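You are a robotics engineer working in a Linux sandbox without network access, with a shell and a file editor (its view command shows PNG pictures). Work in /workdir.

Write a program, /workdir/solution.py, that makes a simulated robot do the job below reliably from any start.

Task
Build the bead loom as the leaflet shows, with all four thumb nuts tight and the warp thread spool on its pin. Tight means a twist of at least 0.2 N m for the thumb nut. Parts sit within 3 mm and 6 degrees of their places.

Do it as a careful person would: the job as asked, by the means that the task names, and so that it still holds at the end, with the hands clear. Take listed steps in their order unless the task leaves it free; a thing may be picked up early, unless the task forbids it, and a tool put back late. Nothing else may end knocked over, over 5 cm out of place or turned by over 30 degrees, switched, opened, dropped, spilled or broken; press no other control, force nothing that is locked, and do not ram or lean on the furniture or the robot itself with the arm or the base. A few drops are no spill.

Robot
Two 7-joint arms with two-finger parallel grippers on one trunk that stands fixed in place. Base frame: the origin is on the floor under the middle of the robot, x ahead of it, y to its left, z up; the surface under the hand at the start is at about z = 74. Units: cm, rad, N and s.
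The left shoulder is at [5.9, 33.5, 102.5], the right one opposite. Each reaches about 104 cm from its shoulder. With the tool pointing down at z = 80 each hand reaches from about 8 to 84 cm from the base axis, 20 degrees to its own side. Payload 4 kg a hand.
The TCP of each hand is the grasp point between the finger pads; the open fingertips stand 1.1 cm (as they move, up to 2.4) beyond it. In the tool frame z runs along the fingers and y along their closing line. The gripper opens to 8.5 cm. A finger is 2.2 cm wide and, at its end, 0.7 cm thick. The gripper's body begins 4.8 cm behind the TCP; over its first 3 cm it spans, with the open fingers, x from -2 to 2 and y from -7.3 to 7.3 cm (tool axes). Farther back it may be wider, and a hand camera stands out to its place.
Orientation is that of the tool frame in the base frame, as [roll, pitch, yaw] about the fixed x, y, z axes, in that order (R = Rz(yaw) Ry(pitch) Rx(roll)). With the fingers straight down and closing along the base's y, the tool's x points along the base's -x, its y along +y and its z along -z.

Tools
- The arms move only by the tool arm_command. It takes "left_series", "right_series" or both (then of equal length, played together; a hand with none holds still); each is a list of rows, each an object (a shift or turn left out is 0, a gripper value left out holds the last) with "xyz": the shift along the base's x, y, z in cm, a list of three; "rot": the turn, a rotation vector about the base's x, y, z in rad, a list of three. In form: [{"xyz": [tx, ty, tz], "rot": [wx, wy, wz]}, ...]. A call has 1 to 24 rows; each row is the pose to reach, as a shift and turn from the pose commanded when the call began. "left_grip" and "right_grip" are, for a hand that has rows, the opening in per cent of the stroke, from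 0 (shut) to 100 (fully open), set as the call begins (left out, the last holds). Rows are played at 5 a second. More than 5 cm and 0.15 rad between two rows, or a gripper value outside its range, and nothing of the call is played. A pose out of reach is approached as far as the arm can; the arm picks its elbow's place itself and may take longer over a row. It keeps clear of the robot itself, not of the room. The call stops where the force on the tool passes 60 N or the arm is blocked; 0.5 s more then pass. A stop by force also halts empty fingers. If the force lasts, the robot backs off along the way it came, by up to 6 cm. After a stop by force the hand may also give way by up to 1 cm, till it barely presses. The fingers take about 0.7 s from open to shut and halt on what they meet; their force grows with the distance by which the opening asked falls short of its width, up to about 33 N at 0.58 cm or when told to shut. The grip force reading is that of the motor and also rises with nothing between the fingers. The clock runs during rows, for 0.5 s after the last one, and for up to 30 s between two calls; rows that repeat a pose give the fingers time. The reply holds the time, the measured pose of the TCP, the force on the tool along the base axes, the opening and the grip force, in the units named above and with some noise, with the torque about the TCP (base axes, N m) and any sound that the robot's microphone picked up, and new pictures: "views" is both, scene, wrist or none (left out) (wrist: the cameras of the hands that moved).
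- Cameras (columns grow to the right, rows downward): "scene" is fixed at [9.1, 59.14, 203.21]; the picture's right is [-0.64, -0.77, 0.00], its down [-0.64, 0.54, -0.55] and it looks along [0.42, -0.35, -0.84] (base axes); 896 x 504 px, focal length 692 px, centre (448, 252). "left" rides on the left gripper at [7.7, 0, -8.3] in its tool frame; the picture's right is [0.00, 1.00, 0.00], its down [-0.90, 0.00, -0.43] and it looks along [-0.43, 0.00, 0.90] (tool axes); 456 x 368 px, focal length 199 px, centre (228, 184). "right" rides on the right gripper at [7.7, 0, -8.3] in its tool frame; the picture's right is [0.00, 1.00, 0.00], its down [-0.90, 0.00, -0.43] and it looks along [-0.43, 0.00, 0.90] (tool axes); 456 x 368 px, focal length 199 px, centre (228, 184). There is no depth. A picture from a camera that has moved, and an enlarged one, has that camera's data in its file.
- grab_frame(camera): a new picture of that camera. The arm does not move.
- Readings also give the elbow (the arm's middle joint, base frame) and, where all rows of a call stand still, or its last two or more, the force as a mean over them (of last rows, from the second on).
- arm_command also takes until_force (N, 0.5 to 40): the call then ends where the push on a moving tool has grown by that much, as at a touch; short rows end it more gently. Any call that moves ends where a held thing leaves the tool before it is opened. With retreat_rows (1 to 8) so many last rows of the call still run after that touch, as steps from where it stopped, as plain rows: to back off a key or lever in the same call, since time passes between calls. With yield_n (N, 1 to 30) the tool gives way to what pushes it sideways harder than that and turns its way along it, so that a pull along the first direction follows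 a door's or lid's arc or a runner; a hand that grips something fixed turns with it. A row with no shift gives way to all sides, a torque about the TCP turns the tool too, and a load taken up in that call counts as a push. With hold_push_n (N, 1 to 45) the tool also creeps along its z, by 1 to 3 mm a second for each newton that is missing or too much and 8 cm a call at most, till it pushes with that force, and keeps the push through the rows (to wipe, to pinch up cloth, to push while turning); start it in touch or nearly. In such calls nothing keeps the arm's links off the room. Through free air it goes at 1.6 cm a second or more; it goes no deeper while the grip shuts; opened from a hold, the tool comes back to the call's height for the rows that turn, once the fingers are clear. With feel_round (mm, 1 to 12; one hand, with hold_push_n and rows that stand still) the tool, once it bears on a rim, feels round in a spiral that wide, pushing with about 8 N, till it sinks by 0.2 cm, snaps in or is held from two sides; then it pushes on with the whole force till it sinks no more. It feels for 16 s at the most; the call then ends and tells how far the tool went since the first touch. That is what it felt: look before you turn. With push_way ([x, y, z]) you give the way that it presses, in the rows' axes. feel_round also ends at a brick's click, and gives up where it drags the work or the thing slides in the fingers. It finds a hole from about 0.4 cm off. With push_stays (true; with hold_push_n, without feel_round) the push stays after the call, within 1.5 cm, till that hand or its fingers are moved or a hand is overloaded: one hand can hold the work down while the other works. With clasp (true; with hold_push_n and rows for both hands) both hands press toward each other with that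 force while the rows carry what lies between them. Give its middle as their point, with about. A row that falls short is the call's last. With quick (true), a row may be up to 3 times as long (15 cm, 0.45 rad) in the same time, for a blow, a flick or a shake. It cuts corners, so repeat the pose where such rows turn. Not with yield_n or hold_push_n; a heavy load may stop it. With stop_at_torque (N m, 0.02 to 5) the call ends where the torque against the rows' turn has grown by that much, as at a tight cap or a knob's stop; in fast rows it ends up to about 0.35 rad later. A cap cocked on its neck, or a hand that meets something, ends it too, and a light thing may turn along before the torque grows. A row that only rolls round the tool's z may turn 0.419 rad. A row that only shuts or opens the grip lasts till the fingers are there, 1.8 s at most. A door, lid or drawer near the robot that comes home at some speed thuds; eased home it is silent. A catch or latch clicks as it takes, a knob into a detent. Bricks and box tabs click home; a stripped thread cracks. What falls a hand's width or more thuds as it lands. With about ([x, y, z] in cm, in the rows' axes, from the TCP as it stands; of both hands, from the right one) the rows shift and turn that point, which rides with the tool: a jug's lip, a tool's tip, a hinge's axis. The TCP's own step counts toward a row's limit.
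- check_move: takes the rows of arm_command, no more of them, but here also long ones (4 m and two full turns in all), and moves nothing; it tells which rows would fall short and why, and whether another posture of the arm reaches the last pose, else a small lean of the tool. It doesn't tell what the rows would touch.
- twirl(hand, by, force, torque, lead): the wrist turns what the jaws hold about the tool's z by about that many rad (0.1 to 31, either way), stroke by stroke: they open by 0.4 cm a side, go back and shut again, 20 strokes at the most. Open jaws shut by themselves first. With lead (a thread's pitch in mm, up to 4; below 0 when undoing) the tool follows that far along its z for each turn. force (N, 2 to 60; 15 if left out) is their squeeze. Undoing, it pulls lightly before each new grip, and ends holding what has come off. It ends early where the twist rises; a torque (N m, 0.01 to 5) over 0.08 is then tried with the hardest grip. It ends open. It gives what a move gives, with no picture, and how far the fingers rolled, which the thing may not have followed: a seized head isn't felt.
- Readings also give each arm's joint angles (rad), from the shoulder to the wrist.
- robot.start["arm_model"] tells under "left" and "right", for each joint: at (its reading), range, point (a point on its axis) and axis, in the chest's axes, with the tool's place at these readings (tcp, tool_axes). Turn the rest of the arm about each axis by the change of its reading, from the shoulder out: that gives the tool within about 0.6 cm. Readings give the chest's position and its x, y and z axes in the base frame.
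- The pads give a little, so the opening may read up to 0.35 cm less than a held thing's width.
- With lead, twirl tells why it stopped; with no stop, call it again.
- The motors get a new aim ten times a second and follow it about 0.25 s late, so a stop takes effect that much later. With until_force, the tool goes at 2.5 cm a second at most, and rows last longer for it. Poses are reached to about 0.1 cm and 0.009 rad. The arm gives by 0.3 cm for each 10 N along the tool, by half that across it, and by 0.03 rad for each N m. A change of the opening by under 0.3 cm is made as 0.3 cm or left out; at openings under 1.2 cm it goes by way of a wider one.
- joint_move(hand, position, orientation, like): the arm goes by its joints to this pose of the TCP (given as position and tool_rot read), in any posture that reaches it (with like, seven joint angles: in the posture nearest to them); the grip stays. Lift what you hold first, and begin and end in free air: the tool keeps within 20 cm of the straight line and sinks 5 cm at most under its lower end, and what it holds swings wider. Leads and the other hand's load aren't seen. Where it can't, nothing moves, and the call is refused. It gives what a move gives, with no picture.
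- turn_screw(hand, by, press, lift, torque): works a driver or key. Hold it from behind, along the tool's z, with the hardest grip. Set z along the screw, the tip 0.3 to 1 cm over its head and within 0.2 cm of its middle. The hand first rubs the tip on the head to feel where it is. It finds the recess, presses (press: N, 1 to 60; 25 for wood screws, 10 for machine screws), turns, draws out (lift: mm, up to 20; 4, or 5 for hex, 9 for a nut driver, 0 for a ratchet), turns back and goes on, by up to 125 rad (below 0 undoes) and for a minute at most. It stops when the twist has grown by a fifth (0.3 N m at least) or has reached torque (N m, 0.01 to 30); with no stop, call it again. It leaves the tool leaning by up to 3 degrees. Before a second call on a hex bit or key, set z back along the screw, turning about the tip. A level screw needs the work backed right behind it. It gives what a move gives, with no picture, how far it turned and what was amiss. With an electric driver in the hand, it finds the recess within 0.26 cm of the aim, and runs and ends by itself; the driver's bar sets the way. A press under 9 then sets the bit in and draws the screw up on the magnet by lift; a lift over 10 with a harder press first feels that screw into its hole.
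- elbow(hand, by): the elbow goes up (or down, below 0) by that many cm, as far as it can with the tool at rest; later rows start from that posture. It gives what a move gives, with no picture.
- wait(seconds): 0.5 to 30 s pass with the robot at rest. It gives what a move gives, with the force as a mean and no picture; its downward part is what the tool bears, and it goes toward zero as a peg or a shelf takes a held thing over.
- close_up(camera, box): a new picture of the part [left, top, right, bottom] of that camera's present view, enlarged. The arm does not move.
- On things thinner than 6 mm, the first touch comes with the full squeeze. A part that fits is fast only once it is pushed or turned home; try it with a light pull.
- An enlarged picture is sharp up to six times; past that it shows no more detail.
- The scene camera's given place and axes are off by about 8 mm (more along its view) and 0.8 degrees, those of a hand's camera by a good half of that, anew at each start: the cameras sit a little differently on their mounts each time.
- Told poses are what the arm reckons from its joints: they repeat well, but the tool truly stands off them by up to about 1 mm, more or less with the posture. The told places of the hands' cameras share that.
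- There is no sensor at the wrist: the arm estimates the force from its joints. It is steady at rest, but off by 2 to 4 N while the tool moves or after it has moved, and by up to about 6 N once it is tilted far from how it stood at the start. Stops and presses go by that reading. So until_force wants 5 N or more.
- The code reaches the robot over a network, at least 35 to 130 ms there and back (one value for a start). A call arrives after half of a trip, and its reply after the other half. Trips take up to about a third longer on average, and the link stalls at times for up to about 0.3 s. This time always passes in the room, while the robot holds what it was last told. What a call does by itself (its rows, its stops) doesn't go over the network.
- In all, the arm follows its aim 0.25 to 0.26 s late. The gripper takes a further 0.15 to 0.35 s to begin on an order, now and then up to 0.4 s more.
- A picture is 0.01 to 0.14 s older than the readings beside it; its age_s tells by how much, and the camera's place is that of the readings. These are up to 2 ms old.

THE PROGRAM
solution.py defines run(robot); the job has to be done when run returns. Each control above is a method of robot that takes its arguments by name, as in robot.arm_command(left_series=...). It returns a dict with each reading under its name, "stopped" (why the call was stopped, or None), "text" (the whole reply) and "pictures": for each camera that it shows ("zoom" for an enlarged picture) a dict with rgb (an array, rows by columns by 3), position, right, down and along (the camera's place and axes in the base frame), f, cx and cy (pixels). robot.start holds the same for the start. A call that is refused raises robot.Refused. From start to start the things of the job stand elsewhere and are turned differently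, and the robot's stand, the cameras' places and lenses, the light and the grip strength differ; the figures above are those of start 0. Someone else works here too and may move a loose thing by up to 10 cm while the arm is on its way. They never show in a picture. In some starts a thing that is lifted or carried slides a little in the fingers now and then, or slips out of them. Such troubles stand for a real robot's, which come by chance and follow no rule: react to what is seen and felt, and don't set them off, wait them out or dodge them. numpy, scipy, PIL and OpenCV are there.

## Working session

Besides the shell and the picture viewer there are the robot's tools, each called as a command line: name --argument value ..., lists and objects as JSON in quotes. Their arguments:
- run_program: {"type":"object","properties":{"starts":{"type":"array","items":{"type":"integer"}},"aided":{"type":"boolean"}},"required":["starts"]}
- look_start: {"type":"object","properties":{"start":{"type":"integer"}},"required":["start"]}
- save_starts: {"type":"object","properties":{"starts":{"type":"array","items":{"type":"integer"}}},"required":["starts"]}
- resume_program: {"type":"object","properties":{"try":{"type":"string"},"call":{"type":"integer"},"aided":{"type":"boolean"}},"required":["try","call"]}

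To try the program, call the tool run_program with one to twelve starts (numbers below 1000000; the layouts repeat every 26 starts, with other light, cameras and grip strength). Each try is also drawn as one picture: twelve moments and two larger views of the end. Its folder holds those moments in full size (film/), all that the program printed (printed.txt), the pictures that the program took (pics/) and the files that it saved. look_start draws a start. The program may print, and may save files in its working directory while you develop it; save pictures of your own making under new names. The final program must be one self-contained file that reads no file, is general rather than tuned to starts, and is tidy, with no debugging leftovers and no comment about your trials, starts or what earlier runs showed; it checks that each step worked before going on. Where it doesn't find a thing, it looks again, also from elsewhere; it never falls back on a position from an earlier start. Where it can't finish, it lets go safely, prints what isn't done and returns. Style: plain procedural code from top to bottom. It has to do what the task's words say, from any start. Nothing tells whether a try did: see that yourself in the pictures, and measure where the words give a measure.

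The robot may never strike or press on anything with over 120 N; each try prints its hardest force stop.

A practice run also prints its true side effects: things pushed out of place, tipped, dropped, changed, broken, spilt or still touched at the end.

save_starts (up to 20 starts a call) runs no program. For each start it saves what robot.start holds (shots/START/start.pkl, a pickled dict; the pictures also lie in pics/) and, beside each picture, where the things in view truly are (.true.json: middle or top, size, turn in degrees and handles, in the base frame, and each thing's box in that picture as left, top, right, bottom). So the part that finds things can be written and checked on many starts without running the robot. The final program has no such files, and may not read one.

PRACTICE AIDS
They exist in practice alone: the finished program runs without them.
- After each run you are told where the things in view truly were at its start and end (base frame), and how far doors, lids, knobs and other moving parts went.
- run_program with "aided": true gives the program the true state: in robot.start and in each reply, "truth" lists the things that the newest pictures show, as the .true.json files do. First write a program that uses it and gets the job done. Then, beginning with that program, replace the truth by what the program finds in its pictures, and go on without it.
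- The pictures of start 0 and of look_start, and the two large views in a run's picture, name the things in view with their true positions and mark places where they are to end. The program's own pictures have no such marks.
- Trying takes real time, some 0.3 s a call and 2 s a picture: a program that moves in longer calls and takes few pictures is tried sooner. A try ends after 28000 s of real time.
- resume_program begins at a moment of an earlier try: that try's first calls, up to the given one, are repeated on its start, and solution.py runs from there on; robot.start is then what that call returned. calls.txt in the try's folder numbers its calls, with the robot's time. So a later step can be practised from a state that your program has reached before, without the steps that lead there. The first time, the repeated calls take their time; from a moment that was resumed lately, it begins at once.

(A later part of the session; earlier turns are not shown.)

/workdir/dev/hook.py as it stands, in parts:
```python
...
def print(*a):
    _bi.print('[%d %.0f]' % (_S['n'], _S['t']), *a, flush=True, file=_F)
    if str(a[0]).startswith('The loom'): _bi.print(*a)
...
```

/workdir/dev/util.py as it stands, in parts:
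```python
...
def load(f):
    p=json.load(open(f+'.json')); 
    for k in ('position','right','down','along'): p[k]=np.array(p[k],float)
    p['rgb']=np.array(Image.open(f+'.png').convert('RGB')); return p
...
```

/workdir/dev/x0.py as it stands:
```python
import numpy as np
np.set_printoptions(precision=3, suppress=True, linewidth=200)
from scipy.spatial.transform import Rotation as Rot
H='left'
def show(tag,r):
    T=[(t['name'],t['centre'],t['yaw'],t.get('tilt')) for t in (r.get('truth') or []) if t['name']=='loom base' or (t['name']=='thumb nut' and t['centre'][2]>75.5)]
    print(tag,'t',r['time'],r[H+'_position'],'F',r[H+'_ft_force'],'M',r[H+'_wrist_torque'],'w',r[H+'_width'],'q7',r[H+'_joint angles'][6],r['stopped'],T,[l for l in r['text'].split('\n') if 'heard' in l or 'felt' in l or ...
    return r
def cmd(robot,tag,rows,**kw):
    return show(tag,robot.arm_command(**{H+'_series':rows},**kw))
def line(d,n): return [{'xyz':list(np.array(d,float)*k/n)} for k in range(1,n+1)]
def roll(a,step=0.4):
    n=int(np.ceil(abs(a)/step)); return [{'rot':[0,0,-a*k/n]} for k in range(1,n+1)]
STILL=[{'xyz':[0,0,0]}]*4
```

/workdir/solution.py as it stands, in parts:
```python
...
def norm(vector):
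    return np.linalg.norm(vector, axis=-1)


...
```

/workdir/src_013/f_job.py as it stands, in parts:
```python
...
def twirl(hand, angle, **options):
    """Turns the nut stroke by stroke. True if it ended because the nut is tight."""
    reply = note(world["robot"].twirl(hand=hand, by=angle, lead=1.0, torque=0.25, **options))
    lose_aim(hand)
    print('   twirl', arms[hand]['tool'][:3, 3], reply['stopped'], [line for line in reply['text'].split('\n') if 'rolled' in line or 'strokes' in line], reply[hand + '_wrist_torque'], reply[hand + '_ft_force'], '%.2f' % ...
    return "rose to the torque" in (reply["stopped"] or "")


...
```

```bash
cd /workdir && ls runs/015_start36 runs/015_start36/film | head -40; sed -n '255,297p' runs/015_start36/calls.txt | cut -c1-260; sed -n '210,236p' runs/015_start36/log.txt | cut -c1-200
cat > /tmp/q.py <<'EOF'
import pickle,sys
L,g=pickle.load(open('/workdir/runs/015_start36/looks.pkl','rb'))
for l in L:
    if l['n']>250:
        print(l['n'],[(t['name'][:12],t['centre'],t['yaw'],t.get('tilt')) for t in l['truth'] or [] if t['name'] in('loom base','warp thread spool')])
EOF
python3 /tmp/q.py
```

```text
runs/015_start36:
calls.txt
film
film.png
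log.txt
looks.pkl
pics
printed.txt
solution.py
survey.pkl

runs/015_start36/film:
00_0s.png
01_44s.png
02_124s.png
03_177s.png
04_281s.png
05_390s.png
06_723s.png
07_1131s.png
08_1406s.png
09_1741s.png
10_2331s.png
11_2620s.png
255 504.9 s arm_command
256 505.7 s arm_command
257 507.2 s arm_command
258 508.4 s arm_command
259 511.0 s arm_command
260 515.0 s arm_command
261 519.1 s arm_command
262 520.3 s arm_command
263 521.5 s arm_command
264 522.7 s arm_command
265 582.2 s twirl
266 587.7 s arm_command
267 589.2 s arm_command
268 654.4 s twirl
269 659.8 s arm_command
270 661.2 s arm_command
271 723.4 s twirl
272 727.4 s arm_command
273 803.2 s twirl
274 806.6 s arm_command
275 842.7 s twirl
276 847.1 s arm_command
277 848.5 s arm_command
278 851.9 s arm_command
279 853.1 s arm_command
280 918.4 s twirl
281 923.8 s arm_command
282 925.4 s arm_command
283 926.8 s arm_command
284 930.2 s arm_command
285 931.9 s arm_command
286 992.9 s twirl
287 997.7 s arm_command
288 999.1 s arm_command
289 1002.5 s arm_command
290 1003.7 s arm_command
291 1074.0 s twirl
292 1079.4 s arm_command
293 1081.0 s arm_command
294 1082.2 s arm_command
295 1085.6 s arm_command
296 1086.8 s arm_command
297 1087.8 s arm_command
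[456 2535] fit spool left cost 1.80 [83.477  5.749 76.5  ] -> [65.908 -7.048] 4.95 4.15
[459 2540]    seen spool 0.67 [83.363  5.822 76.5  ] [-0.113  0.072  0.   ]
[463 2549]    grip left spool 2.99 [-0.049  0.03  -0.029] [-0.003  0.001 -0.004] [0.257, 1.119, -0.112, 1.044, 0.0, 0.389, 0.169]
[466 2555]    held 0.64 0.61 [-0.04   0.068] -0.001 [0.183 0.148 0.043] w 2.99
[466 2555]    loom 0.76 0.76 0.76 [0.   0.05] -0.0011 [0.013 0.01 ]
[468 2558]    held 0.66 0.60 [-0.07   0.111] 0.004 [0.177 0.147 0.041] w 2.99
[468 2558]    loom 0.80 0.80 0.80 [ 0.016 -0.002] -0.0006 [0.01  0.007]
[470 2560]    miss [0.032 0.04 ] [ 0.001 -0.004  0.004]
[471 2564]    pushed 0 left 0.00 [-0.008 -0.03 ] [-0.3 -0.9  5. ]
[475 2570]    loom 0.75 0.75 0.75 [0.015 0.013] -0.0000 [0.012 0.01 ]
[475 2570]    seated 0.38 [-0.134  0.002  0.007] [-0.  0. -0.]
[479 2581]    loom 0.80 0.79 0.80 [ 0.002 -0.018] 0.0002 [0.008 0.007]
[479 2581]    seated 0.73 [-0.082  0.04   0.288] [-0.    -0.    -0.001]
[479 2581] Trying again: the spool doesn't sit right.
[479 2581] fit spool right cost 0.00 [65.753 -7.046 78.585] -> [65.838 -7.016] 4.95 4.15
[483 2590]    seen spool 0.88 [65.914 -7.057 78.585] [ 0.161 -0.011 -0.   ]
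[487 2598]    grip right spool 3.15 [ 0.004  0.006 -0.   ] [-0.001 -0.002  0.   ] [0.382, 1.049, -0.066, 0.927, 0.063, 1.168, 0.126]
[490 2601]    held 0.75 0.75 [-0.052 -0.101] -0.027 [0.072 0.144 0.019] w 3.15
[492 2603]    held 0.80 0.81 [-0.05  -0.103] -0.027 [0.062 0.111 0.018] w 3.15
[492 2603]    loom 0.85 0.86 0.85 [-0.118 -0.104] -0.0008 [0.009 0.009]
[494 2605]    held 0.87 0.87 [-0.05  -0.101] -0.027 [0.058 0.095 0.017] w 3.15
[494 2605]    loom 0.87 0.87 0.87 [-0.009 -0.011] 0.0001 [0.007 0.007]
[496 2608]    miss [-0.024  0.041] [-0.001 -0.005  0.007]
[497 2612]    pushed 0 left 0.20 [-0.034 -0.009] [-1.7  0.7  0.8]
[501 2617]    loom 0.86 0.86 0.86 [0.019 0.03 ] 0.0006 [0.012 0.015]
[501 2617]    seated 0.91 [-0.046 -0.014  0.151] [-0.    -0.     0.001]
[501 2617] The loom is built.
252 [('loom base', [65.8, 7.8, 77.9], -90.0, 0), ('warp thread ', [83.4, 5.7, 76.6], -135.0, 0)]
254 [('loom base', [65.8, 7.8, 77.9], -90.0, 0), ('warp thread ', [83.4, 5.7, 76.6], -135.0, 0)]
256 [('loom base', [65.8, 7.8, 77.9], -90.0, 0), ('warp thread ', [83.4, 5.7, 76.6], -135.0, 0)]
300 [('loom base', [65.9, 7.9, 77.9], -90.0, 0), ('warp thread ', [83.4, 5.7, 76.6], -135.0, 0)]
303 [('loom base', [65.9, 7.9, 77.9], -90.0, 0), ('warp thread ', [83.4, 5.7, 76.6], -135.0, 0)]
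310 [('loom base', [65.9, 7.9, 77.9], -90.0, 0), ('warp thread ', [83.4, 5.7, 76.6], -135.0, 0)]
312 [('loom base', [65.9, 7.9, 77.9], -90.0, 0), ('warp thread ', [83.4, 5.7, 76.6], -135.0, 0)]
314 [('loom base', [65.9, 7.9, 77.9], -90.0, 0), ('warp thread ', [83.4, 5.7, 76.6], -135.0, 0)]
348 [('loom base', [65.9, 8.0, 77.9], -90.0, 0), ('warp thread ', [83.4, 5.7, 76.6], -135.0, 0)]
352 [('loom base', [65.9, 8.0, 77.9], -90.0, 0), ('warp thread ', [83.4, 5.7, 76.6], -135.0, 0)]
359 [('loom base', [65.9, 8.0, 77.9], -90.0, 0), ('warp thread ', [83.4, 5.7, 76.6], -135.0, 0)]
361 [('loom base', [65.9, 8.0, 77.9], -90.0, 0), ('warp thread ', [83.4, 5.7, 76.6], -135.0, 0)]
363 [('loom base', [65.9, 8.0, 77.9], -90.0, 0), ('warp thread ', [83.4, 5.7, 76.6], -135.0, 0)]
391 [('loom base', [65.9, 8.1, 77.9], -90.0, 0), ('warp thread ', [83.4, 5.7, 76.6], -135.0, 0)]
395 [('loom base', [65.9, 8.1, 77.9], -90.0, 0), ('warp thread ', [83.4, 5.7, 76.6], -135.0, 0)]
402 [('loom base', [65.9, 8.1, 77.9], -90.0, 0), ('warp thread ', [83.4, 5.7, 76.6], -135.0, 0)]
409 [('loom base', [65.9, 8.1, 77.9], -90.0, 0), ('warp thread ', [83.4, 5.7, 76.6], -135.0, 0)]
416 [('loom base', [65.9, 8.1, 77.9], -90.0, 0), ('warp thread ', [83.4, 5.7, 76.6], -135.0, 0)]
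418 [('loom base', [65.9, 8.1, 77.9], -90.0, 0), ('warp thread ', [83.4, 5.7, 76.6], -135.0, 0)]
420 [('loom base', [65.9, 8.1, 77.9], -90.0, 0), ('warp thread ', [83.4, 5.7, 76.6], -135.0, 0)]
456 [('loom base', [65.8, 8.1, 77.9], -90.0, 0), ('warp thread ', [83.4, 5.7, 76.6], -135.0, 0)]
459 [('loom base', [65.8, 8.1, 77.9], -90.0, 0), ('warp thread ', [83.4, 5.7, 76.6], -135.0, 0)]
466 [('loom base', [65.8, 8.1, 77.9], -90.0, 0), ('warp thread ', [65.9, -7.1, 86.9], -64.0, 0)]
468 [('loom base', [65.8, 8.1, 77.9], -90.0, 0), ('warp thread ', [65.8, -7.1, 84.1], -65.0, 0)]
475 [('loom base', [65.8, 8.1, 77.9], -90.0, 0), ('warp thread ', [65.8, -7.1, 78.4], -65.0, 0)]
477 [('loom base', [65.8, 8.1, 77.9], -90.0, 0), ('warp thread ', [65.8, -7.1, 78.4], -65.0, 0)]
479 [('loom base', [65.8, 8.1, 77.9], -90.0, 0), ('warp thread ', [65.8, -7.1, 78.4], -65.0, 0)]
483 [('loom base', [65.8, 8.1, 77.9], -90.0, 0), ('warp thread ', [65.8, -7.1, 78.4], -65.0, 0)]
490 [('loom base', [65.8, 8.1, 77.9], -90.0, 0), ('warp thread ', [67.5, -6.0, 90.8], -67.0, 0)]
492 [('loom base', [65.8, 8.1, 77.9], -90.0, 0), ('warp thread ', [65.8, -7.1, 86.8], -67.0, 0)]
494 [('loom base', [65.8, 8.1, 77.9], -90.0, 0), ('warp thread ', [65.8, -7.2, 83.9], -67.0, 0)]
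501 [('loom base', [65.8, 8.1, 77.9], -90.0, 0), ('warp thread ', [65.8, -7.2, 78.4], -67.0, 0)]
```

```bash
cd /workdir && grep -E "fit nut" runs/015_start36/log.txt runs/015_start27/log.txt | cut -c1-150; cat dev/x0.py > solution.py; cat >> solution.py <<'EOF'
def run(robot):
    global H
    s=robot.start
    H='left' if s['left_position'][2]<90 else 'right'
    def rd(tag,r,n=4):
        M=[r[H+'_wrist_torque'][2]]
        for _ in range(n):
            r2=robot.wait(seconds=0.5); M.append(r2[H+'_wrist_torque'][2])
        r2=robot.arm_command(**{H+'_series':STILL[:1]},views='wrist')
        p=np.array(r2[H+'_position'])
        T=[t['yaw'] for t in r2['truth'] if t['name']=='thumb nut' and np.linalg.norm(np.array(t['centre'][:2])-p[:2])<2]
        print(tag,'Mz',np.array(M),'q7 %.3f'%r[H+'_joint angles'][6],'w',r[H+'_width'],'G',r[H+'_gripper_force'],T,flush=True)
    def mv(rows,**k): return robot.arm_command(**{H+'_series':rows},**k)
    print(mv(STILL)['text'])
    mv(roll(-2.0,0.15))
    for i in range(3): rd('free+',mv(roll(0.1,0.05)))
    rd('shut',mv(STILL,**{H+'_grip':0}))
    for i in range(8): rd('grip+',mv(roll(0.05 if i<4 else 0.2,0.05)),2)
    rd('open',mv(STILL,**{H+'_grip':42}),2)
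    for i in range(2): rd('free+',mv(roll(0.1,0.05)),2)
    for i in range(2): rd('free-',mv(roll(-0.1,0.05)),2)
    rd('shut',mv(STILL,**{H+'_grip':0}),2)
    for i in range(10): rd('grip-',mv(roll(-0.03 if i<6 else -0.15,0.05)),2)
EOF
```

```text
runs/015_start36/log.txt:[242 481] fit nut left cost 0.00 [56.16  -0.546 74.8  ] -> [70.336  6.199] 4.35 3.55
runs/015_start36/log.txt:[300 1091] fit nut left cost 0.00 [55.461 -7.743 74.8  ] -> [70.27  15.325] 4.35 3.55
runs/015_start36/log.txt:[348 1708] fit nut right cost 0.00 [ 59.923 -17.661  74.8  ] -> [61.365  6.315] 4.35 3.55
runs/015_start36/log.txt:[406 2069] fit nut left cost 0.00 [71.  31.  74.8] -> [61.417 15.275] 4.35 3.55
runs/015_start27/log.txt:[249 501] fit nut left cost 0.00 [49.385 13.09  74.8  ] -> [67.88 16.93] 4.35 3.55
runs/015_start27/log.txt:[291 735] fit nut left cost 0.00 [48.609 24.803 74.8  ] -> [67.319  8.02 ] 4.35 3.55
runs/015_start27/log.txt:[361 1026] fit nut left cost 0.00 [74.001 23.339 74.8  ] -> [58.875 17.531] 4.35 3.55
runs/015_start27/log.txt:[434 1324] fit nut left cost 0.00 [67.312 34.026 74.8  ] -> [58.42   8.578] 4.35 3.55
```

resume_program --try "015_start36" --call 279 --aided true

```text
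start 36: the program ran to its end; ended at 982 s after 122 calls; force stops 0; side effects: lm nut2 is still touched; picture: runs/016_start36/film.png
truly, at the start (base frame, cm): loom base middle [68.4, 7.3, 77.9], turned -86.0 degrees; loom side middle [73.8, 43.8, 76.0], turned 1.0 degrees; loom top rail middle [67.4, 29.7, 74.6], turned -2.0 degrees; warp roller middle [73.0, -35.5, 75.3], turned -105.0 degrees; spring bridge middle [73.8, -19.7, 75.7], turned 95.0 degrees; loom side middle [70.2, 52.4, 76.0], turned -169.0 degrees; loom top rail middle [75.9, 35.5, 74.6], turned 3.0 degrees; warp roller middle [82.3, -17.7, 75.3], turned -1.0 degrees; spring bridge middle [61.1, -30.2, 75.7], turned 179.0 degrees; warp thread spool middle [83.4, 5.7, 76.6], turned -135.0 degrees; thumb nut middle [55.5, -7.8, 74.8], turned -17.0 degrees; thumb nut middle [82.7, 17.1, 74.8], turned -4.0 degrees; thumb nut middle [56.1, -0.6, 74.8], turned 156.0 degrees; thumb nut middle [59.8, -17.7, 74.8], turned 90.0 degrees
truly, at the end (base frame, cm): loom base middle [65.9, 7.9, 77.9], turned -90.0 degrees; loom side middle [70.4, 10.7, 77.8], turned -90.0 degrees; loom top rail middle [70.3, 10.7, 80.4], turned -90.0 degrees; warp roller middle [66.0, -1.8, 79.3], turned -90.0 degrees; spring bridge middle [66.0, 1.5, 80.3], turned 90.0 degrees; loom side middle [61.4, 10.7, 77.8], turned 90.0 degrees; loom top rail middle [61.4, 10.7, 80.4], turned -90.0 degrees; warp roller middle [65.9, 23.2, 79.3], turned 91.0 degrees; spring bridge middle [65.9, 19.9, 80.3], turned 90.0 degrees; warp thread spool middle [83.4, 5.7, 76.6], turned -135.0 degrees; thumb nut middle [55.5, -7.8, 74.8], turned -17.0 degrees; thumb nut middle [82.7, 17.1, 74.8], turned -4.0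 degrees; thumb nut middle [70.4, 6.2, 81.8], turned -116.0 degrees; thumb nut middle [59.8, -17.7, 74.8], turned 90.0 degrees; loom leaflet middle [103.3, -5.2, 87.3], turned -104.0 degrees
8, -0.009, -1.393]
left_ft_force: [0.8, -2.2, -0.5]
left_mean force: [0.77, -2.02, -0.56]
left_wrist_torque: [0.29, 0.09, 0.05]
left_width: 3.61
left_gripper_force: 0.0
left_joint angles: [0.353, 1.157, -0.154, 0.571, 0.138, 1.412, 0.956]
left_elbow: [42.3, 20.2, 119.49]
right_position: [50.02, -44.04, 101.99]
right_tool_rot: [-3.142, -0.103, 0.004]
right_ft_force: [0.2, -0.5, -0.5]
right_mean force: [0.14, -0.57, -0.55]
right_wrist_torque: [-0.06, 0.09, 0.0]
right_width: 8.49
right_gripper_force: 0.1
right_joint angles: [-0.061, 0.302, 0.279, 1.597, -0.126, 1.159, 0.372]
right_elbow: [18.6, -34.3, 142.62]
left joints allow a turn about the tool's z of: [2.269, -4.189]
chest position: [0.01, 0.01, 102.5]
chest axes: [[1.0, 0.0, 0.0], [0.0, 1.0, 0.0], [0.0, 0.0, 1.0]]
free+ Mz [0.15 0.16 0.15 0.15 0.15] q7 -0.862 w 3.61 G 0.0 [-119.0]
free+ Mz [0.03 0.04 0.01 0.03 0.02] q7 -0.768 w 3.61 G 0.0 [-119.0]
free+ Mz [-0.05 -0.05 -0.05 -0.05 -0.06] q7 -0.672 w 3.61 G 0.1 [-119.0]
shut Mz [ 0.   -0.03 -0.02  0.02 -0.03] q7 -0.674 w 2.6 G 23.2 [-119.0]
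grip+ Mz [ 0.03 -0.04 -0.02] q7 -0.628 w 2.6 G 22.7 [-119.0]
grip+ Mz [-0.04 -0.09 -0.12] q7 -0.579 w 2.6 G 22.4 [-119.0]
grip+ Mz [-0.05 -0.14 -0.13] q7 -0.527 w 2.55 G 22.8 [-119.0]
grip+ Mz [ 0.06  0.01 -0.02] q7 -0.482 w 2.55 G 23.1 [-119.0]
grip+ Mz [0.16 0.12 0.13] q7 -0.295 w 2.6 G 23.2 [-119.0]
grip+ Mz [0.26 0.21 0.19] q7 -0.101 w 2.55 G 22.9 [-119.0]
grip+ Mz [0.13 0.09 0.05] q7 0.091 w 2.6 G 23.0 [-119.0]
grip+ Mz [ 0.1   0.03 -0.01] q7 0.279 w 2.55 G 23.1 [-119.0]
open Mz [0.04 0.06 0.04] q7 0.283 w 3.61 G 0.0 [-119.0]
free+ Mz [0.04 0.05 0.03] q7 0.382 w 3.61 G 0.1 [-119.0]
free+ Mz [-0.06 -0.07 -0.09] q7 0.473 w 3.56 G 0.1 [-119.0]
free- Mz [-0.02 -0.05 -0.04] q7 0.379 w 3.61 G 0.0 [-119.0]
free- Mz [-0.1  -0.08 -0.09] q7 0.286 w 3.61 G 0.2 [-119.0]
shut Mz [-0.08 -0.05 -0.05] q7 0.288 w 2.55 G 22.8 [-119.0]
grip- Mz [-0.17 -0.06 -0.04] q7 0.260 w 2.55 G 22.4 [-119.0]
grip- Mz [-0.17 -0.13 -0.07] q7 0.236 w 2.55 G 22.6 [-118.0]
grip- Mz [-0.12 -0.05 -0.04] q7 0.209 w 2.55 G 22.5 [-118.0]
grip- Mz [-0.04 -0.01  0.08] q7 0.175 w 2.6 G 22.7 [-117.0]
grip- Mz [-0.1   0.03  0.05] q7 0.145 w 2.6 G 22.8 [-117.0]
grip- Mz [-0.13 -0.02  0.03] q7 0.117 w 2.6 G 22.8 [-117.0]
grip- Mz [-0.01  0.02  0.09] q7 -0.024 w 2.55 G 22.8 [-117.0]
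grip- Mz [-0.02  0.04  0.06] q7 -0.168 w 2.55 G 22.7 [-117.0]
grip- Mz [-0.09  0.   -0.03] q7 -0.316 w 2.6 G 23.0 [-116.0]
grip- Mz [0.09 0.16 0.16] q7 -0.456 w 2.55 G 22.8 [-116.0]
```

```bash
cd /workdir && cat dev/x0.py > solution.py; cat >> solution.py <<'EOF'
def run(robot):
    global H
    s=robot.start
    H='left' if s['left_position'][2]<90 else 'right'
    def rd(tag,r):
        p=np.array(r[H+'_position'])
        T=[t['yaw'] for t in r['truth'] if t['name']=='thumb nut' and np.linalg.norm(np.array(t['centre'][:2])-p[:2])<2]
        print(tag,'t',r['time'],'Mz',r[H+'_wrist_torque'][2],'q7 %.3f'%r[H+'_joint angles'][6],'z',p[2],'w',r[H+'_width'],'G',r[H+'_gripper_force'],T,r['stopped'],r.get('fingers rolled'),r.get('strokes'),flush=True)
        return r
    def mv(rows,**k): return robot.arm_command(**{H+'_series':rows},**k)
    def centre(r,to):
        q=r[H+'_joint angles'][6]*(1 if H=='left' else 1)
        return mv(roll(to-q,0.4),**{H+'_grip':42})
    rd('start',mv(STILL[:1],views='wrist'))
    for tq in (0.04,0.04,0.07,0.1,0.15,0.2,0.25):
        r=rd('twirl %.2f'%tq,robot.twirl(hand=H,by=6 if tq<0.05 else 2,lead=1.0 if tq<0.05 else 0.01,torque=tq))
    for step in (0.05,0.15,0.15,0.4,0.4,0.4,0.05,0.15):
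        centre(r,-1.0); rd('shut',mv(STILL[:1],**{H+'_grip':0}))
        r=rd('stroke %.2f'%step,mv(roll(min(2,24*step),step)[:24]))
        r=mv(STILL[:1],**{H+'_grip':42})
EOF
```

```text
(no output)
```

resume_program --try "015_start36" --call 270 --aided true

```text
start 36: the program ran to its end; ended at 854 s after 40 calls; force stops 0; side effects: none; picture: runs/017_start36/film.png
truly, at the start (base frame, cm): loom base middle [68.4, 7.3, 77.9], turned -86.0 degrees; loom side middle [73.8, 43.8, 76.0], turned 1.0 degrees; loom top rail middle [67.4, 29.7, 74.6], turned -2.0 degrees; warp roller middle [73.0, -35.5, 75.3], turned -105.0 degrees; spring bridge middle [73.8, -19.7, 75.7], turned 95.0 degrees; loom side middle [70.2, 52.4, 76.0], turned -169.0 degrees; loom top rail middle [75.9, 35.5, 74.6], turned 3.0 degrees; warp roller middle [82.3, -17.7, 75.3], turned -1.0 degrees; spring bridge middle [61.1, -30.2, 75.7], turned 179.0 degrees; warp thread spool middle [83.4, 5.7, 76.6], turned -135.0 degrees; thumb nut middle [55.5, -7.8, 74.8], turned -17.0 degrees; thumb nut middle [82.7, 17.1, 74.8], turned -4.0 degrees; thumb nut middle [56.1, -0.6, 74.8], turned 156.0 degrees; thumb nut middle [59.8, -17.7, 74.8], turned 90.0 degrees
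truly, at the end (base frame, cm): loom base middle [65.9, 7.9, 77.9], turned -90.0 degrees; loom side middle [70.4, 10.7, 77.8], turned -90.0 degrees; loom top rail middle [70.3, 10.7, 80.4], turned -90.0 degrees; warp roller middle [66.0, -1.8, 79.3], turned -90.0 degrees; spring bridge middle [66.0, 1.5, 80.3], turned 90.0 degrees; loom side middle [61.4, 10.7, 77.8], turned 90.0 degrees; loom top rail middle [61.4, 10.7, 80.4], turned -90.0 degrees; warp roller middle [65.9, 23.2, 79.3], turned 91.0 degrees; spring bridge middle [65.9, 19.8, 80.3], turned 90.0 degrees; warp thread spool middle [83.4, 5.7, 76.6], turned -135.0 degrees; thumb nut middle [55.5, -7.8, 74.8], turned -17.0 degrees; thumb nut middle [82.7, 17.1, 74.8], turned -4.0 degrees; thumb nut middle [70.4, 6.2, 81.8], turned -116.0 degrees; thumb nut middle [59.8, -17.7, 74.8], turned 90.0 degrees; loom leaflet middle [103.3, -5.2, 87.3], turned -104.0 degrees
start t 662.0 Mz 0.06 q7 -0.956 z 83.97 w 3.84 G 0.2 [120.0] None None None
twirl 0.04 t 705.0 Mz 0.0 q7 -0.656 z 83.96 w 3.89 G 0.2 [-81.0] the twist at the wrist rose to the torque asked for 3.368 7
twirl 0.04 t 716.5 Mz 0.06 q7 -0.613 z 83.98 w 3.89 G 0.1 [-86.0] the twist at the wrist rose to the torque asked for 0.017 2
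twirl 0.07 t 728.0 Mz 0.07 q7 -0.574 z 83.99 w 3.89 G 0.1 [-90.0] the twist at the wrist rose to the torque asked for 0.035 2
twirl 0.10 t 739.8 Mz 0.08 q7 -0.468 z 84.01 w 3.89 G 0.0 [-98.0] the twist at the wrist rose to the torque asked for 0.035 2
twirl 0.15 t 751.8 Mz 0.02 q7 -0.325 z 84.04 w 3.89 G 0.1 [-106.0] the twist at the wrist rose to the torque asked for 0.035 2
twirl 0.20 t 768.3 Mz 0.06 q7 1.642 z 84.05 w 3.89 G 0.1 [-111.0] None 2.007 3
twirl 0.25 t 786.0 Mz -0.13 q7 2.541 z 84.1 w 3.84 G 0.0 [-112.0] None 2.007 2
shut t 791.2 Mz 0.09 q7 -0.702 z 84.01 w 2.6 G 22.5 [-112.0] None None None
stroke 0.05 t 796.6 Mz 0.04 q7 0.391 z 84.02 w 2.55 G 22.9 [-113.0] None None None
shut t 801.1 Mz -0.07 q7 -0.949 z 84.06 w 2.6 G 22.7 [-113.0] None None None
stroke 0.15 t 804.5 Mz 0.22 q7 0.995 z 84.02 w 2.6 G 22.8 [-113.0] None None None
shut t 809.6 Mz -0.11 q7 -0.915 z 84.1 w 2.6 G 22.9 [-113.0] None None None
stroke 0.15 t 813.0 Mz 0.16 q7 1.021 z 84.03 w 2.6 G 22.3 [-114.0] None None None
shut t 818.2 Mz -0.18 q7 -0.934 z 84.05 w 2.6 G 22.7 [-114.0] None None None
stroke 0.40 t 820.5 Mz 0.02 q7 0.709 z 84.03 w 2.6 G 23.1 [-114.0] None None None
shut t 825.0 Mz 0.06 q7 -0.688 z 84.06 w 2.55 G 22.9 [-114.0] None None None
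stroke 0.40 t 827.2 Mz 0.28 q7 0.944 z 84.08 w 2.6 G 22.9 [-115.0] None None None
shut t 832.0 Mz 0.15 q7 -0.641 z 84.1 w 2.6 G 22.8 [-115.0] None None None
stroke 0.40 t 834.3 Mz 0.18 q7 0.995 z 84.07 w 2.6 G 22.7 [-115.0] None None None
shut t 839.1 Mz -0.09 q7 -0.634 z 84.07 w 2.6 G 22.6 [-115.0] None None None
stroke 0.05 t 844.5 Mz 0.35 q7 0.466 z 84.05 w 2.55 G 22.7 [-116.0] None None None
shut t 849.2 Mz 0.06 q7 -0.929 z 84.06 w 2.6 G 23.2 [-116.0] None None None
stroke 0.15 t 852.6 Mz 0.08 q7 1.004 z 84.0 w 2.6 G 22.9 [-116.0] None None None
```

resume_program --try "015_start27" --call 277 --aided true

```text
start 27: the program ran to its end; ended at 838 s after 40 calls; force stops 0; side effects: none; picture: runs/018_start27/film.png
truly, at the start (base frame, cm): loom base middle [62.8, 9.9, 77.9], turned -93.0 degrees; loom side middle [60.9, 44.8, 76.0], turned -2.0 degrees; loom top rail middle [68.3, 33.7, 74.6], turned 2.0 degrees; warp roller middle [76.0, -16.6, 75.3], turned 126.0 degrees; spring bridge middle [74.7, -37.5, 75.7], turned -67.0 degrees; loom side middle [65.0, 57.9, 76.0], turned 171.0 degrees; loom top rail middle [65.6, 38.5, 74.6], turned 1.0 degrees; warp roller middle [77.3, -1.7, 75.3], turned 156.0 degrees; spring bridge middle [60.7, -18.4, 75.7], turned -59.0 degrees; warp thread spool middle [49.4, -16.7, 76.6], turned -20.0 degrees; thumb nut middle [48.5, 24.8, 74.8], turned -58.0 degrees; thumb nut middle [76.4, 16.4, 74.8], turned -85.0 degrees; thumb nut middle [81.8, 12.0, 74.8], turned 160.0 degrees; thumb nut middle [49.3, 13.1, 74.8], turned -26.0 degrees
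truly, at the end (base frame, cm): loom base middle [62.8, 9.9, 77.9], turned -93.0 degrees; loom side middle [67.5, 12.5, 77.8], turned -93.0 degrees; loom top rail middle [67.6, 12.5, 80.4], turned -93.0 degrees; warp roller middle [63.8, 25.2, 79.3], turned 87.0 degrees; spring bridge middle [63.6, 22.0, 80.3], turned -93.0 degrees; loom side middle [58.6, 13.0, 77.8], turned 87.0 degrees; loom top rail middle [58.6, 12.9, 80.4], turned -93.0 degrees; warp roller middle [62.5, 0.3, 79.3], turned -93.0 degrees; spring bridge middle [62.5, 3.6, 80.3], turned -93.0 degrees; warp thread spool middle [49.4, -16.7, 76.6], turned -20.0 degrees; thumb nut middle [48.5, 24.8, 74.8], turned -58.0 degrees; thumb nut middle [76.4, 16.4, 74.8], turned -85.0 degrees; thumb nut middle [81.8, 12.0, 74.8], turned 160.0 degrees; thumb nut middle [67.7, 16.9, 81.8], turned 66.0 degrees; loom leaflet middle [96.9, 11.0, 87.3], turned -94.0 degrees
start t 680.8 Mz -0.1 q7 -0.878 z 83.92 w 3.84 G 0.1 [-68.0] None None None
twirl 0.04 t 700.0 Mz -0.19 q7 0.969 z 83.92 w 3.84 G 0.1 [114.0] the twist at the wrist rose to the torque asked for 2.95 3
twirl 0.04 t 711.7 Mz -0.04 q7 0.986 z 83.93 w 3.84 G 0.1 [112.0] the twist at the wrist rose to the torque asked for 0.0 2
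twirl 0.07 t 723.8 Mz -0.14 q7 1.079 z 83.94 w 3.84 G 0.2 [105.0] the twist at the wrist rose to the torque asked for 0.035 2
twirl 0.10 t 736.0 Mz -0.12 q7 1.183 z 83.96 w 3.88 G 0.0 [98.0] the twist at the wrist rose to the torque asked for 0.035 2
twirl 0.15 t 748.1 Mz -0.11 q7 1.358 z 83.98 w 3.84 G 0.0 [90.0] the twist at the wrist rose to the torque asked for 0.035 2
twirl 0.20 t 760.0 Mz -0.11 q7 1.466 z 84.01 w 3.84 G 0.1 [85.0] the twist at the wrist rose to the torque asked for 0.035 2
twirl 0.25 t 771.9 Mz -0.11 q7 1.574 z 84.03 w 3.84 G 0.1 [78.0] the twist at the wrist rose to the torque asked for 0.017 2
shut t 775.8 Mz -0.09 q7 -0.436 z 84.05 w 2.6 G 42.5 [78.0] None None None
stroke 0.05 t 781.2 Mz 0.12 q7 0.609 z 84.06 w 2.56 G 43.0 [71.0] None None None
shut t 785.9 Mz -0.22 q7 -0.785 z 84.09 w 2.56 G 42.9 [71.0] None None None
stroke 0.15 t 789.3 Mz 0.34 q7 1.105 z 84.01 w 2.56 G 42.8 [70.0] None None None
shut t 794.5 Mz -0.32 q7 -0.888 z 84.08 w 2.6 G 43.2 [70.0] None None None
stroke 0.15 t 797.9 Mz 0.14 q7 1.005 z 84.02 w 2.56 G 43.0 [69.0] None None None
shut t 803.0 Mz -0.01 q7 -0.901 z 84.09 w 2.6 G 42.5 [69.0] None None None
stroke 0.40 t 805.8 Mz -0.16 q7 0.520 z 83.99 w 2.6 G 42.6 [69.0] None None None
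shut t 810.6 Mz -0.2 q7 -0.504 z 84.0 w 2.56 G 42.9 [69.0] None None None
stroke 0.40 t 812.6 Mz 0.12 q7 0.846 z 84.02 w 2.56 G 43.0 [68.0] None None None
shut t 816.8 Mz 0.08 q7 -0.358 z 84.03 w 2.56 G 42.1 [68.0] None None None
stroke 0.40 t 818.8 Mz 0.18 q7 0.984 z 84.03 w 2.56 G 42.6 [68.0] None None None
shut t 823.3 Mz -0.05 q7 -0.346 z 84.03 w 2.56 G 42.4 [68.0] None None None
stroke 0.05 t 828.7 Mz 0.31 q7 0.710 z 83.99 w 2.56 G 42.1 [67.0] None None None
shut t 833.2 Mz -0.05 q7 -0.873 z 84.01 w 2.6 G 43.2 [67.0] None None None
stroke 0.15 t 836.6 Mz 0.15 q7 1.002 z 84.0 w 2.56 G 43.0 [66.0] None None None
```

```bash
cd /workdir && cat dev/x0.py > solution.py; cat >> solution.py <<'EOF'
def run(robot):
    global H
    s=robot.start
    H='left' if s['left_position'][2]<90 else 'right'
    def rd(tag,r):
        p=np.array(r[H+'_position'])
        T=[(t['centre'],t['yaw']) for t in r['truth'] if t['name']=='thumb nut' and np.linalg.norm(np.array(t['centre'][:2])-p[:2])<2]
        print(tag,'t',r['time'],'Mz',r[H+'_wrist_torque'][2],'F',r[H+'_ft_force'],'q7 %.3f'%r[H+'_joint angles'][6],'p',p,'w',r[H+'_width'],'G',r[H+'_gripper_force'],T,r['stopped'],r.get('fingers rolled'),r.get('strokes'),flush=True)
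        return r
    def mv(rows,**k): return robot.arm_command(**{H+'_series':rows},**k)
    r=rd('start',mv(STILL[:1],views='wrist'))
    r=rd('twirl',robot.twirl(hand=H,by=6,lead=1.0,torque=0.15))
    mv(roll(-1-r[H+'_joint angles'][6],0.4))
    rd('shut',mv(STILL[:1],**{H+'_grip':0}))
    r=rd('stroke',mv(roll(1,0.1)))
    mv(STILL[:1],**{H+'_grip':42})
    mv(line((0,0,2),2))
    for grip,push in ((15,20),(15,30),(15,40),(0,40),(20,40),(15,45)):
        r=mv(roll(-1-r[H+'_joint angles'][6],0.4),**{H+'_grip':grip})
        rd('touch',mv(line((0,0,-2),8),until_force=6))
        rd('push %d %d'%(grip,push),mv(STILL*2,hold_push_n=push))
        r=rd('roll',mv(roll(1.0,0.06),hold_push_n=push))
        r=rd('up',mv(line((0,0,2.2),3)))
EOF
```

```text
(no output)
```

resume_program --try "015_start36" --call 270 --aided true

```text
start 36: the program ran to its end; ended at 757 s after 37 calls; force stops 0; side effects: lm rail0 is still touched; lm nut2 is still touched; picture: runs/019_start36/film.png
truly, at the start (base frame, cm): loom base middle [68.4, 7.3, 77.9], turned -86.0 degrees; loom side middle [73.8, 43.8, 76.0], turned 1.0 degrees; loom top rail middle [67.4, 29.7, 74.6], turned -2.0 degrees; warp roller middle [73.0, -35.5, 75.3], turned -105.0 degrees; spring bridge middle [73.8, -19.7, 75.7], turned 95.0 degrees; loom side middle [70.2, 52.4, 76.0], turned -169.0 degrees; loom top rail middle [75.9, 35.5, 74.6], turned 3.0 degrees; warp roller middle [82.3, -17.7, 75.3], turned -1.0 degrees; spring bridge middle [61.1, -30.2, 75.7], turned 179.0 degrees; warp thread spool middle [83.4, 5.7, 76.6], turned -135.0 degrees; thumb nut middle [55.5, -7.8, 74.8], turned -17.0 degrees; thumb nut middle [82.7, 17.1, 74.8], turned -4.0 degrees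; thumb nut middle [56.1, -0.6, 74.8], turned 156.0 degrees; thumb nut middle [59.8, -17.7, 74.8], turned 90.0 degrees
truly, at the end (base frame, cm): loom base middle [66.0, 7.9, 78.0], turned -90.0 degrees; loom side middle [70.6, 10.7, 77.8], turned -90.0 degrees; loom top rail middle [70.5, 10.7, 80.4], turned -90.0 degrees; warp roller middle [66.2, -1.8, 79.4], turned -90.0 degrees; spring bridge middle [66.1, 1.5, 80.4], turned 90.0 degrees; loom side middle [61.6, 10.7, 78.0], turned 90.0 degrees; loom top rail middle [61.6, 10.7, 80.6], turned -90.0 degrees; warp roller middle [66.1, 23.2, 79.4], turned 90.0 degrees; spring bridge middle [66.1, 19.8, 80.4], turned 90.0 degrees; warp thread spool middle [83.4, 5.7, 76.6], turned -135.0 degrees; thumb nut middle [55.5, -7.8, 74.8], turned -17.0 degrees; thumb nut middle [82.7, 17.1, 74.8], turned -4.0 degrees; thumb nut middle [70.6, 6.1, 81.8], turned -134.0 degrees; thumb nut middle [59.8, -17.7, 74.8], turned 90.0 degrees; loom leaflet middle [103.3, -5.2, 87.3], turned -104.0 degrees
722.7 Mz -0.1 F [-10.2, 0.9, 39.7] q7 0.023 p [70.32  5.6  84.94] w 1.15 G 0.0 [([70.4, 6.1, 81.8], -109.0)] None None None
up t 724.7 Mz -0.01 F [2.4, -0.3, 1.5] q7 0.016 p [70.31  5.82 85.05] w 1.29 G 0.1 [([70.4, 6.1, 81.8], -109.0)] stopped in row 3 (left hand): the held thing left the tool; the commanded pose is now the measured one None None
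touch t 727.5 Mz -0.04 F [1.5, 1.0, -0.6] q7 -0.948 p [70.37  5.95 85.03] w 0.0 G 18.3 [([70.4, 6.1, 81.8], -109.0)] stopped in row 3 (left hand): the force on the tool changed by as much as was asked; the commanded pose now lies on the row's line, as far along as the tool got None None
push 0 40 t 729.7 Mz -0.06 F [-9.9, 7.0, 40.0] q7 -0.939 p [70.42  5.95 85.02] w 0.0 G 13.1 [([70.4, 6.1, 81.8], -109.0)] None None None
roll t 733.7 Mz 0.21 F [-5.2, -3.7, 40.4] q7 0.010 p [70.51  5.17 85.02] w 0.0 G 18.4 [([70.4, 6.1, 81.8], -109.0)] None None None
up t 734.9 Mz 0.06 F [3.4, -8.0, 13.6] q7 0.014 p [70.51  5.16 85.02] w 0.0 G 18.5 [([70.4, 6.1, 81.8], -109.0)] None None None
touch t 738.7 Mz 0.12 F [3.7, -3.0, 2.3] q7 -0.972 p [70.58  5.74 85.05] w 1.29 G 0.0 [([70.4, 6.1, 81.8], -109.0)] stopped in row 3 (left hand): the force on the tool changed by as much as was asked; the commanded pose now lies on the row's line, as far along as the tool got None None
push 20 40 t 741.4 Mz 0.12 F [-3.8, -0.4, 40.3] q7 -0.977 p [70.6   5.7  85.04] w 1.45 G 2.5 [([70.4, 6.1, 81.8], -109.0)] None None None
roll t 745.4 Mz 0.28 F [7.5, -2.7, 36.8] q7 0.002 p [71.29  5.3  83.39] w 2.71 G 9.0 [([70.4, 6.1, 81.8], -109.0)] None None None
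up t 746.6 Mz 0.14 F [9.4, -5.1, 13.4] q7 -0.007 p [70.95  5.46 83.44] w 2.69 G 8.5 [([70.4, 6.1, 81.8], -109.0)] None None None
touch t 749.4 Mz 0.03 F [3.8, -3.3, 1.8] q7 -0.935 p [70.6   5.73 83.5 ] w 2.6 G 6.9 [([70.4, 6.1, 81.8], -109.0)] stopped in row 3 (left hand): the force on the tool changed by as much as was asked; the commanded pose now lies on the row's line, as far along as the tool got None None
push 15 45 t 751.4 Mz -0.11 F [-0.4, -0.5, 6.1] q7 -0.918 p [70.78  5.67 83.5 ] w 2.65 G 10.6 [([70.4, 6.1, 81.8], -109.0)] stopped in row 7 (left hand): the held thing left the tool; the commanded pose is now the measured one None None
roll t 755.4 Mz 0.19 F [-7.6, 0.9, 45.2] q7 0.016 p [71.44  5.02 80.08] w 8.44 G 0.1 [([71.1, 6.1, 81.8], -134.0)] None None None
up t 756.6 Mz 0.22 F [-7.6, -2.3, 21.3] q7 0.019 p [70.91  5.04 80.07] w 8.39 G 0.1 [([70.6, 6.1, 81.8], -134.0)] None None None
```

```bash
cd /workdir && head -16 runs/019_start36/printed.txt | cut -c1-200
```

```text
start t 662.0 Mz 0.06 F [2.7, -1.3, 0.9] q7 -0.956 p [70.35  6.19 83.97] w 3.84 G 0.2 [([70.3, 6.1, 81.9], 120.0)] None None None
twirl t 679.3 Mz -0.01 F [1.6, -0.5, -0.3] q7 2.297 p [70.36  6.2  83.92] w 3.96 G 0.2 [([70.3, 6.1, 81.8], -101.0)] the twist at the wrist rose to the torque asked for 3.159 3
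shut t 684.6 Mz 0.02 F [1.3, -1.7, 0.1] q7 -0.723 p [70.31  6.19 83.94] w 2.6 G 22.7 [([70.3, 6.2, 81.8], -101.0)] None None None
stroke t 687.3 Mz -0.01 F [1.8, -1.6, -1.3] q7 0.232 p [70.33  6.22 83.9 ] w 2.55 G 22.8 [([70.3, 6.2, 81.8], -109.0)] None None None
touch t 693.5 Mz -0.11 F [1.3, -1.1, 0.7] q7 -0.916 p [70.35  6.17 85.03] w 1.29 G 0.3 [([70.3, 6.2, 81.8], -109.0)] stopped in row 7 (left hand): the force on the tool changed by as much as was asked
push 15 20 t 695.6 Mz -0.07 F [-2.4, 0.2, 20.6] q7 -0.915 p [70.38  6.13 85.03] w 1.36 G 1.7 [([70.3, 6.2, 81.8], -109.0)] None None None
roll t 700.2 Mz 0.14 F [-2.3, 1.1, 20.6] q7 0.042 p [70.48  6.   85.01] w 1.31 G 0.5 [([70.4, 6.2, 81.8], -109.0)] None None None
up t 701.4 Mz -0.05 F [1.3, -1.0, 0.5] q7 0.037 p [70.35  6.2  85.49] w 1.24 G 0.1 [([70.4, 6.2, 81.8], -109.0)] None None None
touch t 704.7 Mz 0.01 F [0.2, 0.0, -0.5] q7 -0.956 p [70.33  6.18 85.03] w 1.24 G 0.2 [([70.4, 6.2, 81.8], -109.0)] stopped in row 5 (left hand): the force on the tool changed by as much as was asked;
push 15 30 t 706.9 Mz -0.03 F [-7.7, 2.4, 30.1] q7 -0.972 p [70.45  6.06 85.02] w 1.45 G 4.2 [([70.4, 6.2, 81.8], -109.0)] None None None
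roll t 711.4 Mz 0.06 F [-6.7, 2.3, 30.5] q7 -0.005 p [70.37  5.82 85.  ] w 0.87 G 0.7 [([70.4, 6.1, 81.8], -109.0)] None None None
up t 713.1 Mz 0.06 F [2.1, 1.0, 3.9] q7 -0.007 p [70.43  6.12 85.02] w 1.29 G 0.1 [([70.4, 6.1, 81.8], -109.0)] None None None
touch t 716.0 Mz -0.04 F [3.1, 0.0, -0.2] q7 -0.937 p [70.4   6.27 85.07] w 1.31 G 0.0 [([70.4, 6.1, 81.8], -109.0)] stopped in row 4 (left hand): the force on the tool changed by as much as was asked
push 15 40 t 718.2 Mz 0.14 F [-7.4, 3.3, 39.4] q7 -0.951 p [70.46  6.05 85.04] w 1.56 G 6.0 [([70.4, 6.1, 81.8], -109.0)] None None None
roll t 722.7 Mz -0.1 F [-10.2, 0.9, 39.7] q7 0.023 p [70.32  5.6  84.94] w 1.15 G 0.0 [([70.4, 6.1, 81.8], -109.0)] None None None
up t 724.7 Mz -0.01 F [2.4, -0.3, 1.5] q7 0.016 p [70.31  5.82 85.05] w 1.29 G 0.1 [([70.4, 6.1, 81.8], -109.0)] stopped in row 3 (left hand): the held thing left the tool; the commanded pose is now t
```

```bash
cd /workdir && for f in runs/013_*/log.txt runs/015_*/log.txt; do grep -n -i -E "slipped out|left the tool" $f | cut -d: -f1 | while read n; do echo "== $f"; head -$n $f | grep -E "^\[[0-9 ]+\] (fit|relay)" | tail -1 | cut -c1-130;  head -$n $f | grep " grip " | tail -1 | cut -c1-40; sed -n "${n}p" $f | cut -c1-150; done; done; grep -h "SLID" -B1 runs/015_*/log.txt | cut -c1-120
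```

```text
== runs/013_start27/log.txt
[108 255] fit roller left cost 1.80 [ 75.    -17.     75.269] -> [63.704 25.205] 4.2 3.4
[116 275]    grip left roller 2.56 [0.00
[117 277]    stopped left [ 74.329 -16.571  87.098] stopped in row 4 (left hand): the held thing left the tool; the commanded pose is now the measured
== runs/013_start27/log.txt
[108 255] fit roller left cost 1.80 [ 75.    -17.     75.269] -> [63.704 25.205] 4.2 3.4
[116 275]    grip left roller 2.56 [0.00
[117 277] Trying again: the roller has slipped out of the fingers.
== runs/013_start27/log.txt
[238 502] fit rail left cost 0.00 [67.  33.  74.6] -> [67.445 12.491] 3.4000000000000004 2.6
[245 514]    grip left rail 1.59 [-0.011
[256 533]    stopped left [66.989 33.    79.59 ] stopped in row 4 (left hand): the held thing left the tool; the commanded pose is now the measured on
== runs/013_start27/log.txt
[238 502] fit rail left cost 0.00 [67.  33.  74.6] -> [67.445 12.491] 3.4000000000000004 2.6
[245 514]    grip left rail 1.59 [-0.011
[257 536] the rail has slipped out of the fingers
== runs/013_start31/log.txt
[200 411] fit rail left cost 0.00 [64.018 33.722 74.6  ] -> [69.97  12.051] 3.4000000000000004 2.6
[208 428]    grip left rail 1.6 [ 0.029 
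[210 431]    stopped left [70.318  7.063 90.99 ] stopped in row 3 (left hand): the held thing left the tool; the commanded pose is now the measured on
== runs/013_start31/log.txt
[200 411] fit rail left cost 0.00 [64.018 33.722 74.6  ] -> [69.97  12.051] 3.4000000000000004 2.6
[208 428]    grip left rail 1.6 [ 0.029 
[210 431] the rail has slipped out of the fingers
== runs/013_start37/log.txt
[68 180] fit side left cost 0.00 [58.479 44.242 76.   ] -> [54.537 -0.217] 3.4000000000000004 2.6
[75 195]    grip left side 1.59 [0.005 0
[76 196]    stopped left [58.5   44.179 88.33 ] stopped in row 6 (left hand): the held thing left the tool; the commanded pose is now the measured one
== runs/013_start37/log.txt
[68 180] fit side left cost 0.00 [58.479 44.242 76.   ] -> [54.537 -0.217] 3.4000000000000004 2.6
[75 195]    grip left side 1.59 [0.005 0
[76 196] Trying again: the side has slipped out of the fingers.
== runs/013_start40/log.txt
[381 1462] fit spool right cost 0.00 [ 58.678 -21.55   76.5  ] -> [64.767 -3.049] 4.95 4.15
[393 1490]    grip right spool 3.17 [-0.
[395 1494]    stopped right [66.433 -1.943 92.515] stopped in row 6 (right hand): the held thing left the tool; the commanded pose is now the measured
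== runs/013_start40/log.txt
[381 1462] fit spool right cost 0.00 [ 58.678 -21.55   76.5  ] -> [64.767 -3.049] 4.95 4.15
[393 1490]    grip right spool 3.17 [-0.
[395 1494] the spool has slipped out of the fingers
== runs/015_start27/log.txt
[122 278] fit roller right cost 1.80 [77.448 -1.69  75.269] -> [62.314  0.137] 4.2 3.4
[130 296]    grip right roller 2.4 [ 0.0
[132 299] Trying again: the roller has slipped out of the fingers.
== runs/015_start27/log.txt
[333 969] relay left nut [76.537 16.416 74.8  ] -> [71. 33.] cost 0.9 False 0 0
[340 984]    grip left nut 2.6 [-0.012 -
[343 988] Trying again: the nut has slipped out of the fingers.
== runs/015_start27/log.txt
[403 1264] relay left nut [81.887 11.988 74.8  ] -> [71. 33.] cost 1.4 False 0 0
[410 1278]    grip left nut 2.56 [ 0.005
[415 1286] Trying again: the nut has slipped out of the fingers.
== runs/015_start31/log.txt
[413 1185] fit nut right cost 0.00 [ 53.11  -26.876  74.8  ] -> [61.309  7.263] 4.35 3.55
[421 1201]    grip right nut 2.55 [ 0.02
[424 1207] Trying again: the nut has slipped out of the fingers.
== runs/015_start37/log.txt
[319 938] fit nut right cost 0.00 [ 73.221 -21.199  74.8  ] -> [54.787 -4.773] 4.35 3.55
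[327 955]    grip right nut 2.55 [-0.007
[329 958] Trying again: the nut has slipped out of the fingers.
== runs/015_start40/log.txt
[194 381] fit rail left cost 1.95 [60.368 33.497 74.6  ] -> [59.223 14.518] 2.2 2.6
[201 396]    grip left rail 1.6 [-0.004 
[203 400] Trying again: the rail has slipped out of the fingers.
[164 335]    held 0.48 0.71 [ 0.076 -0.618] -0.003 [0.089 0.191 0.037] w 1.41
[164 335]    SLID
--
[177 363]    held 0.35 0.59 [-0.144 -0.585] -0.124 [0.064 0.369 0.079] w 1.4
[177 363]    SLID
```

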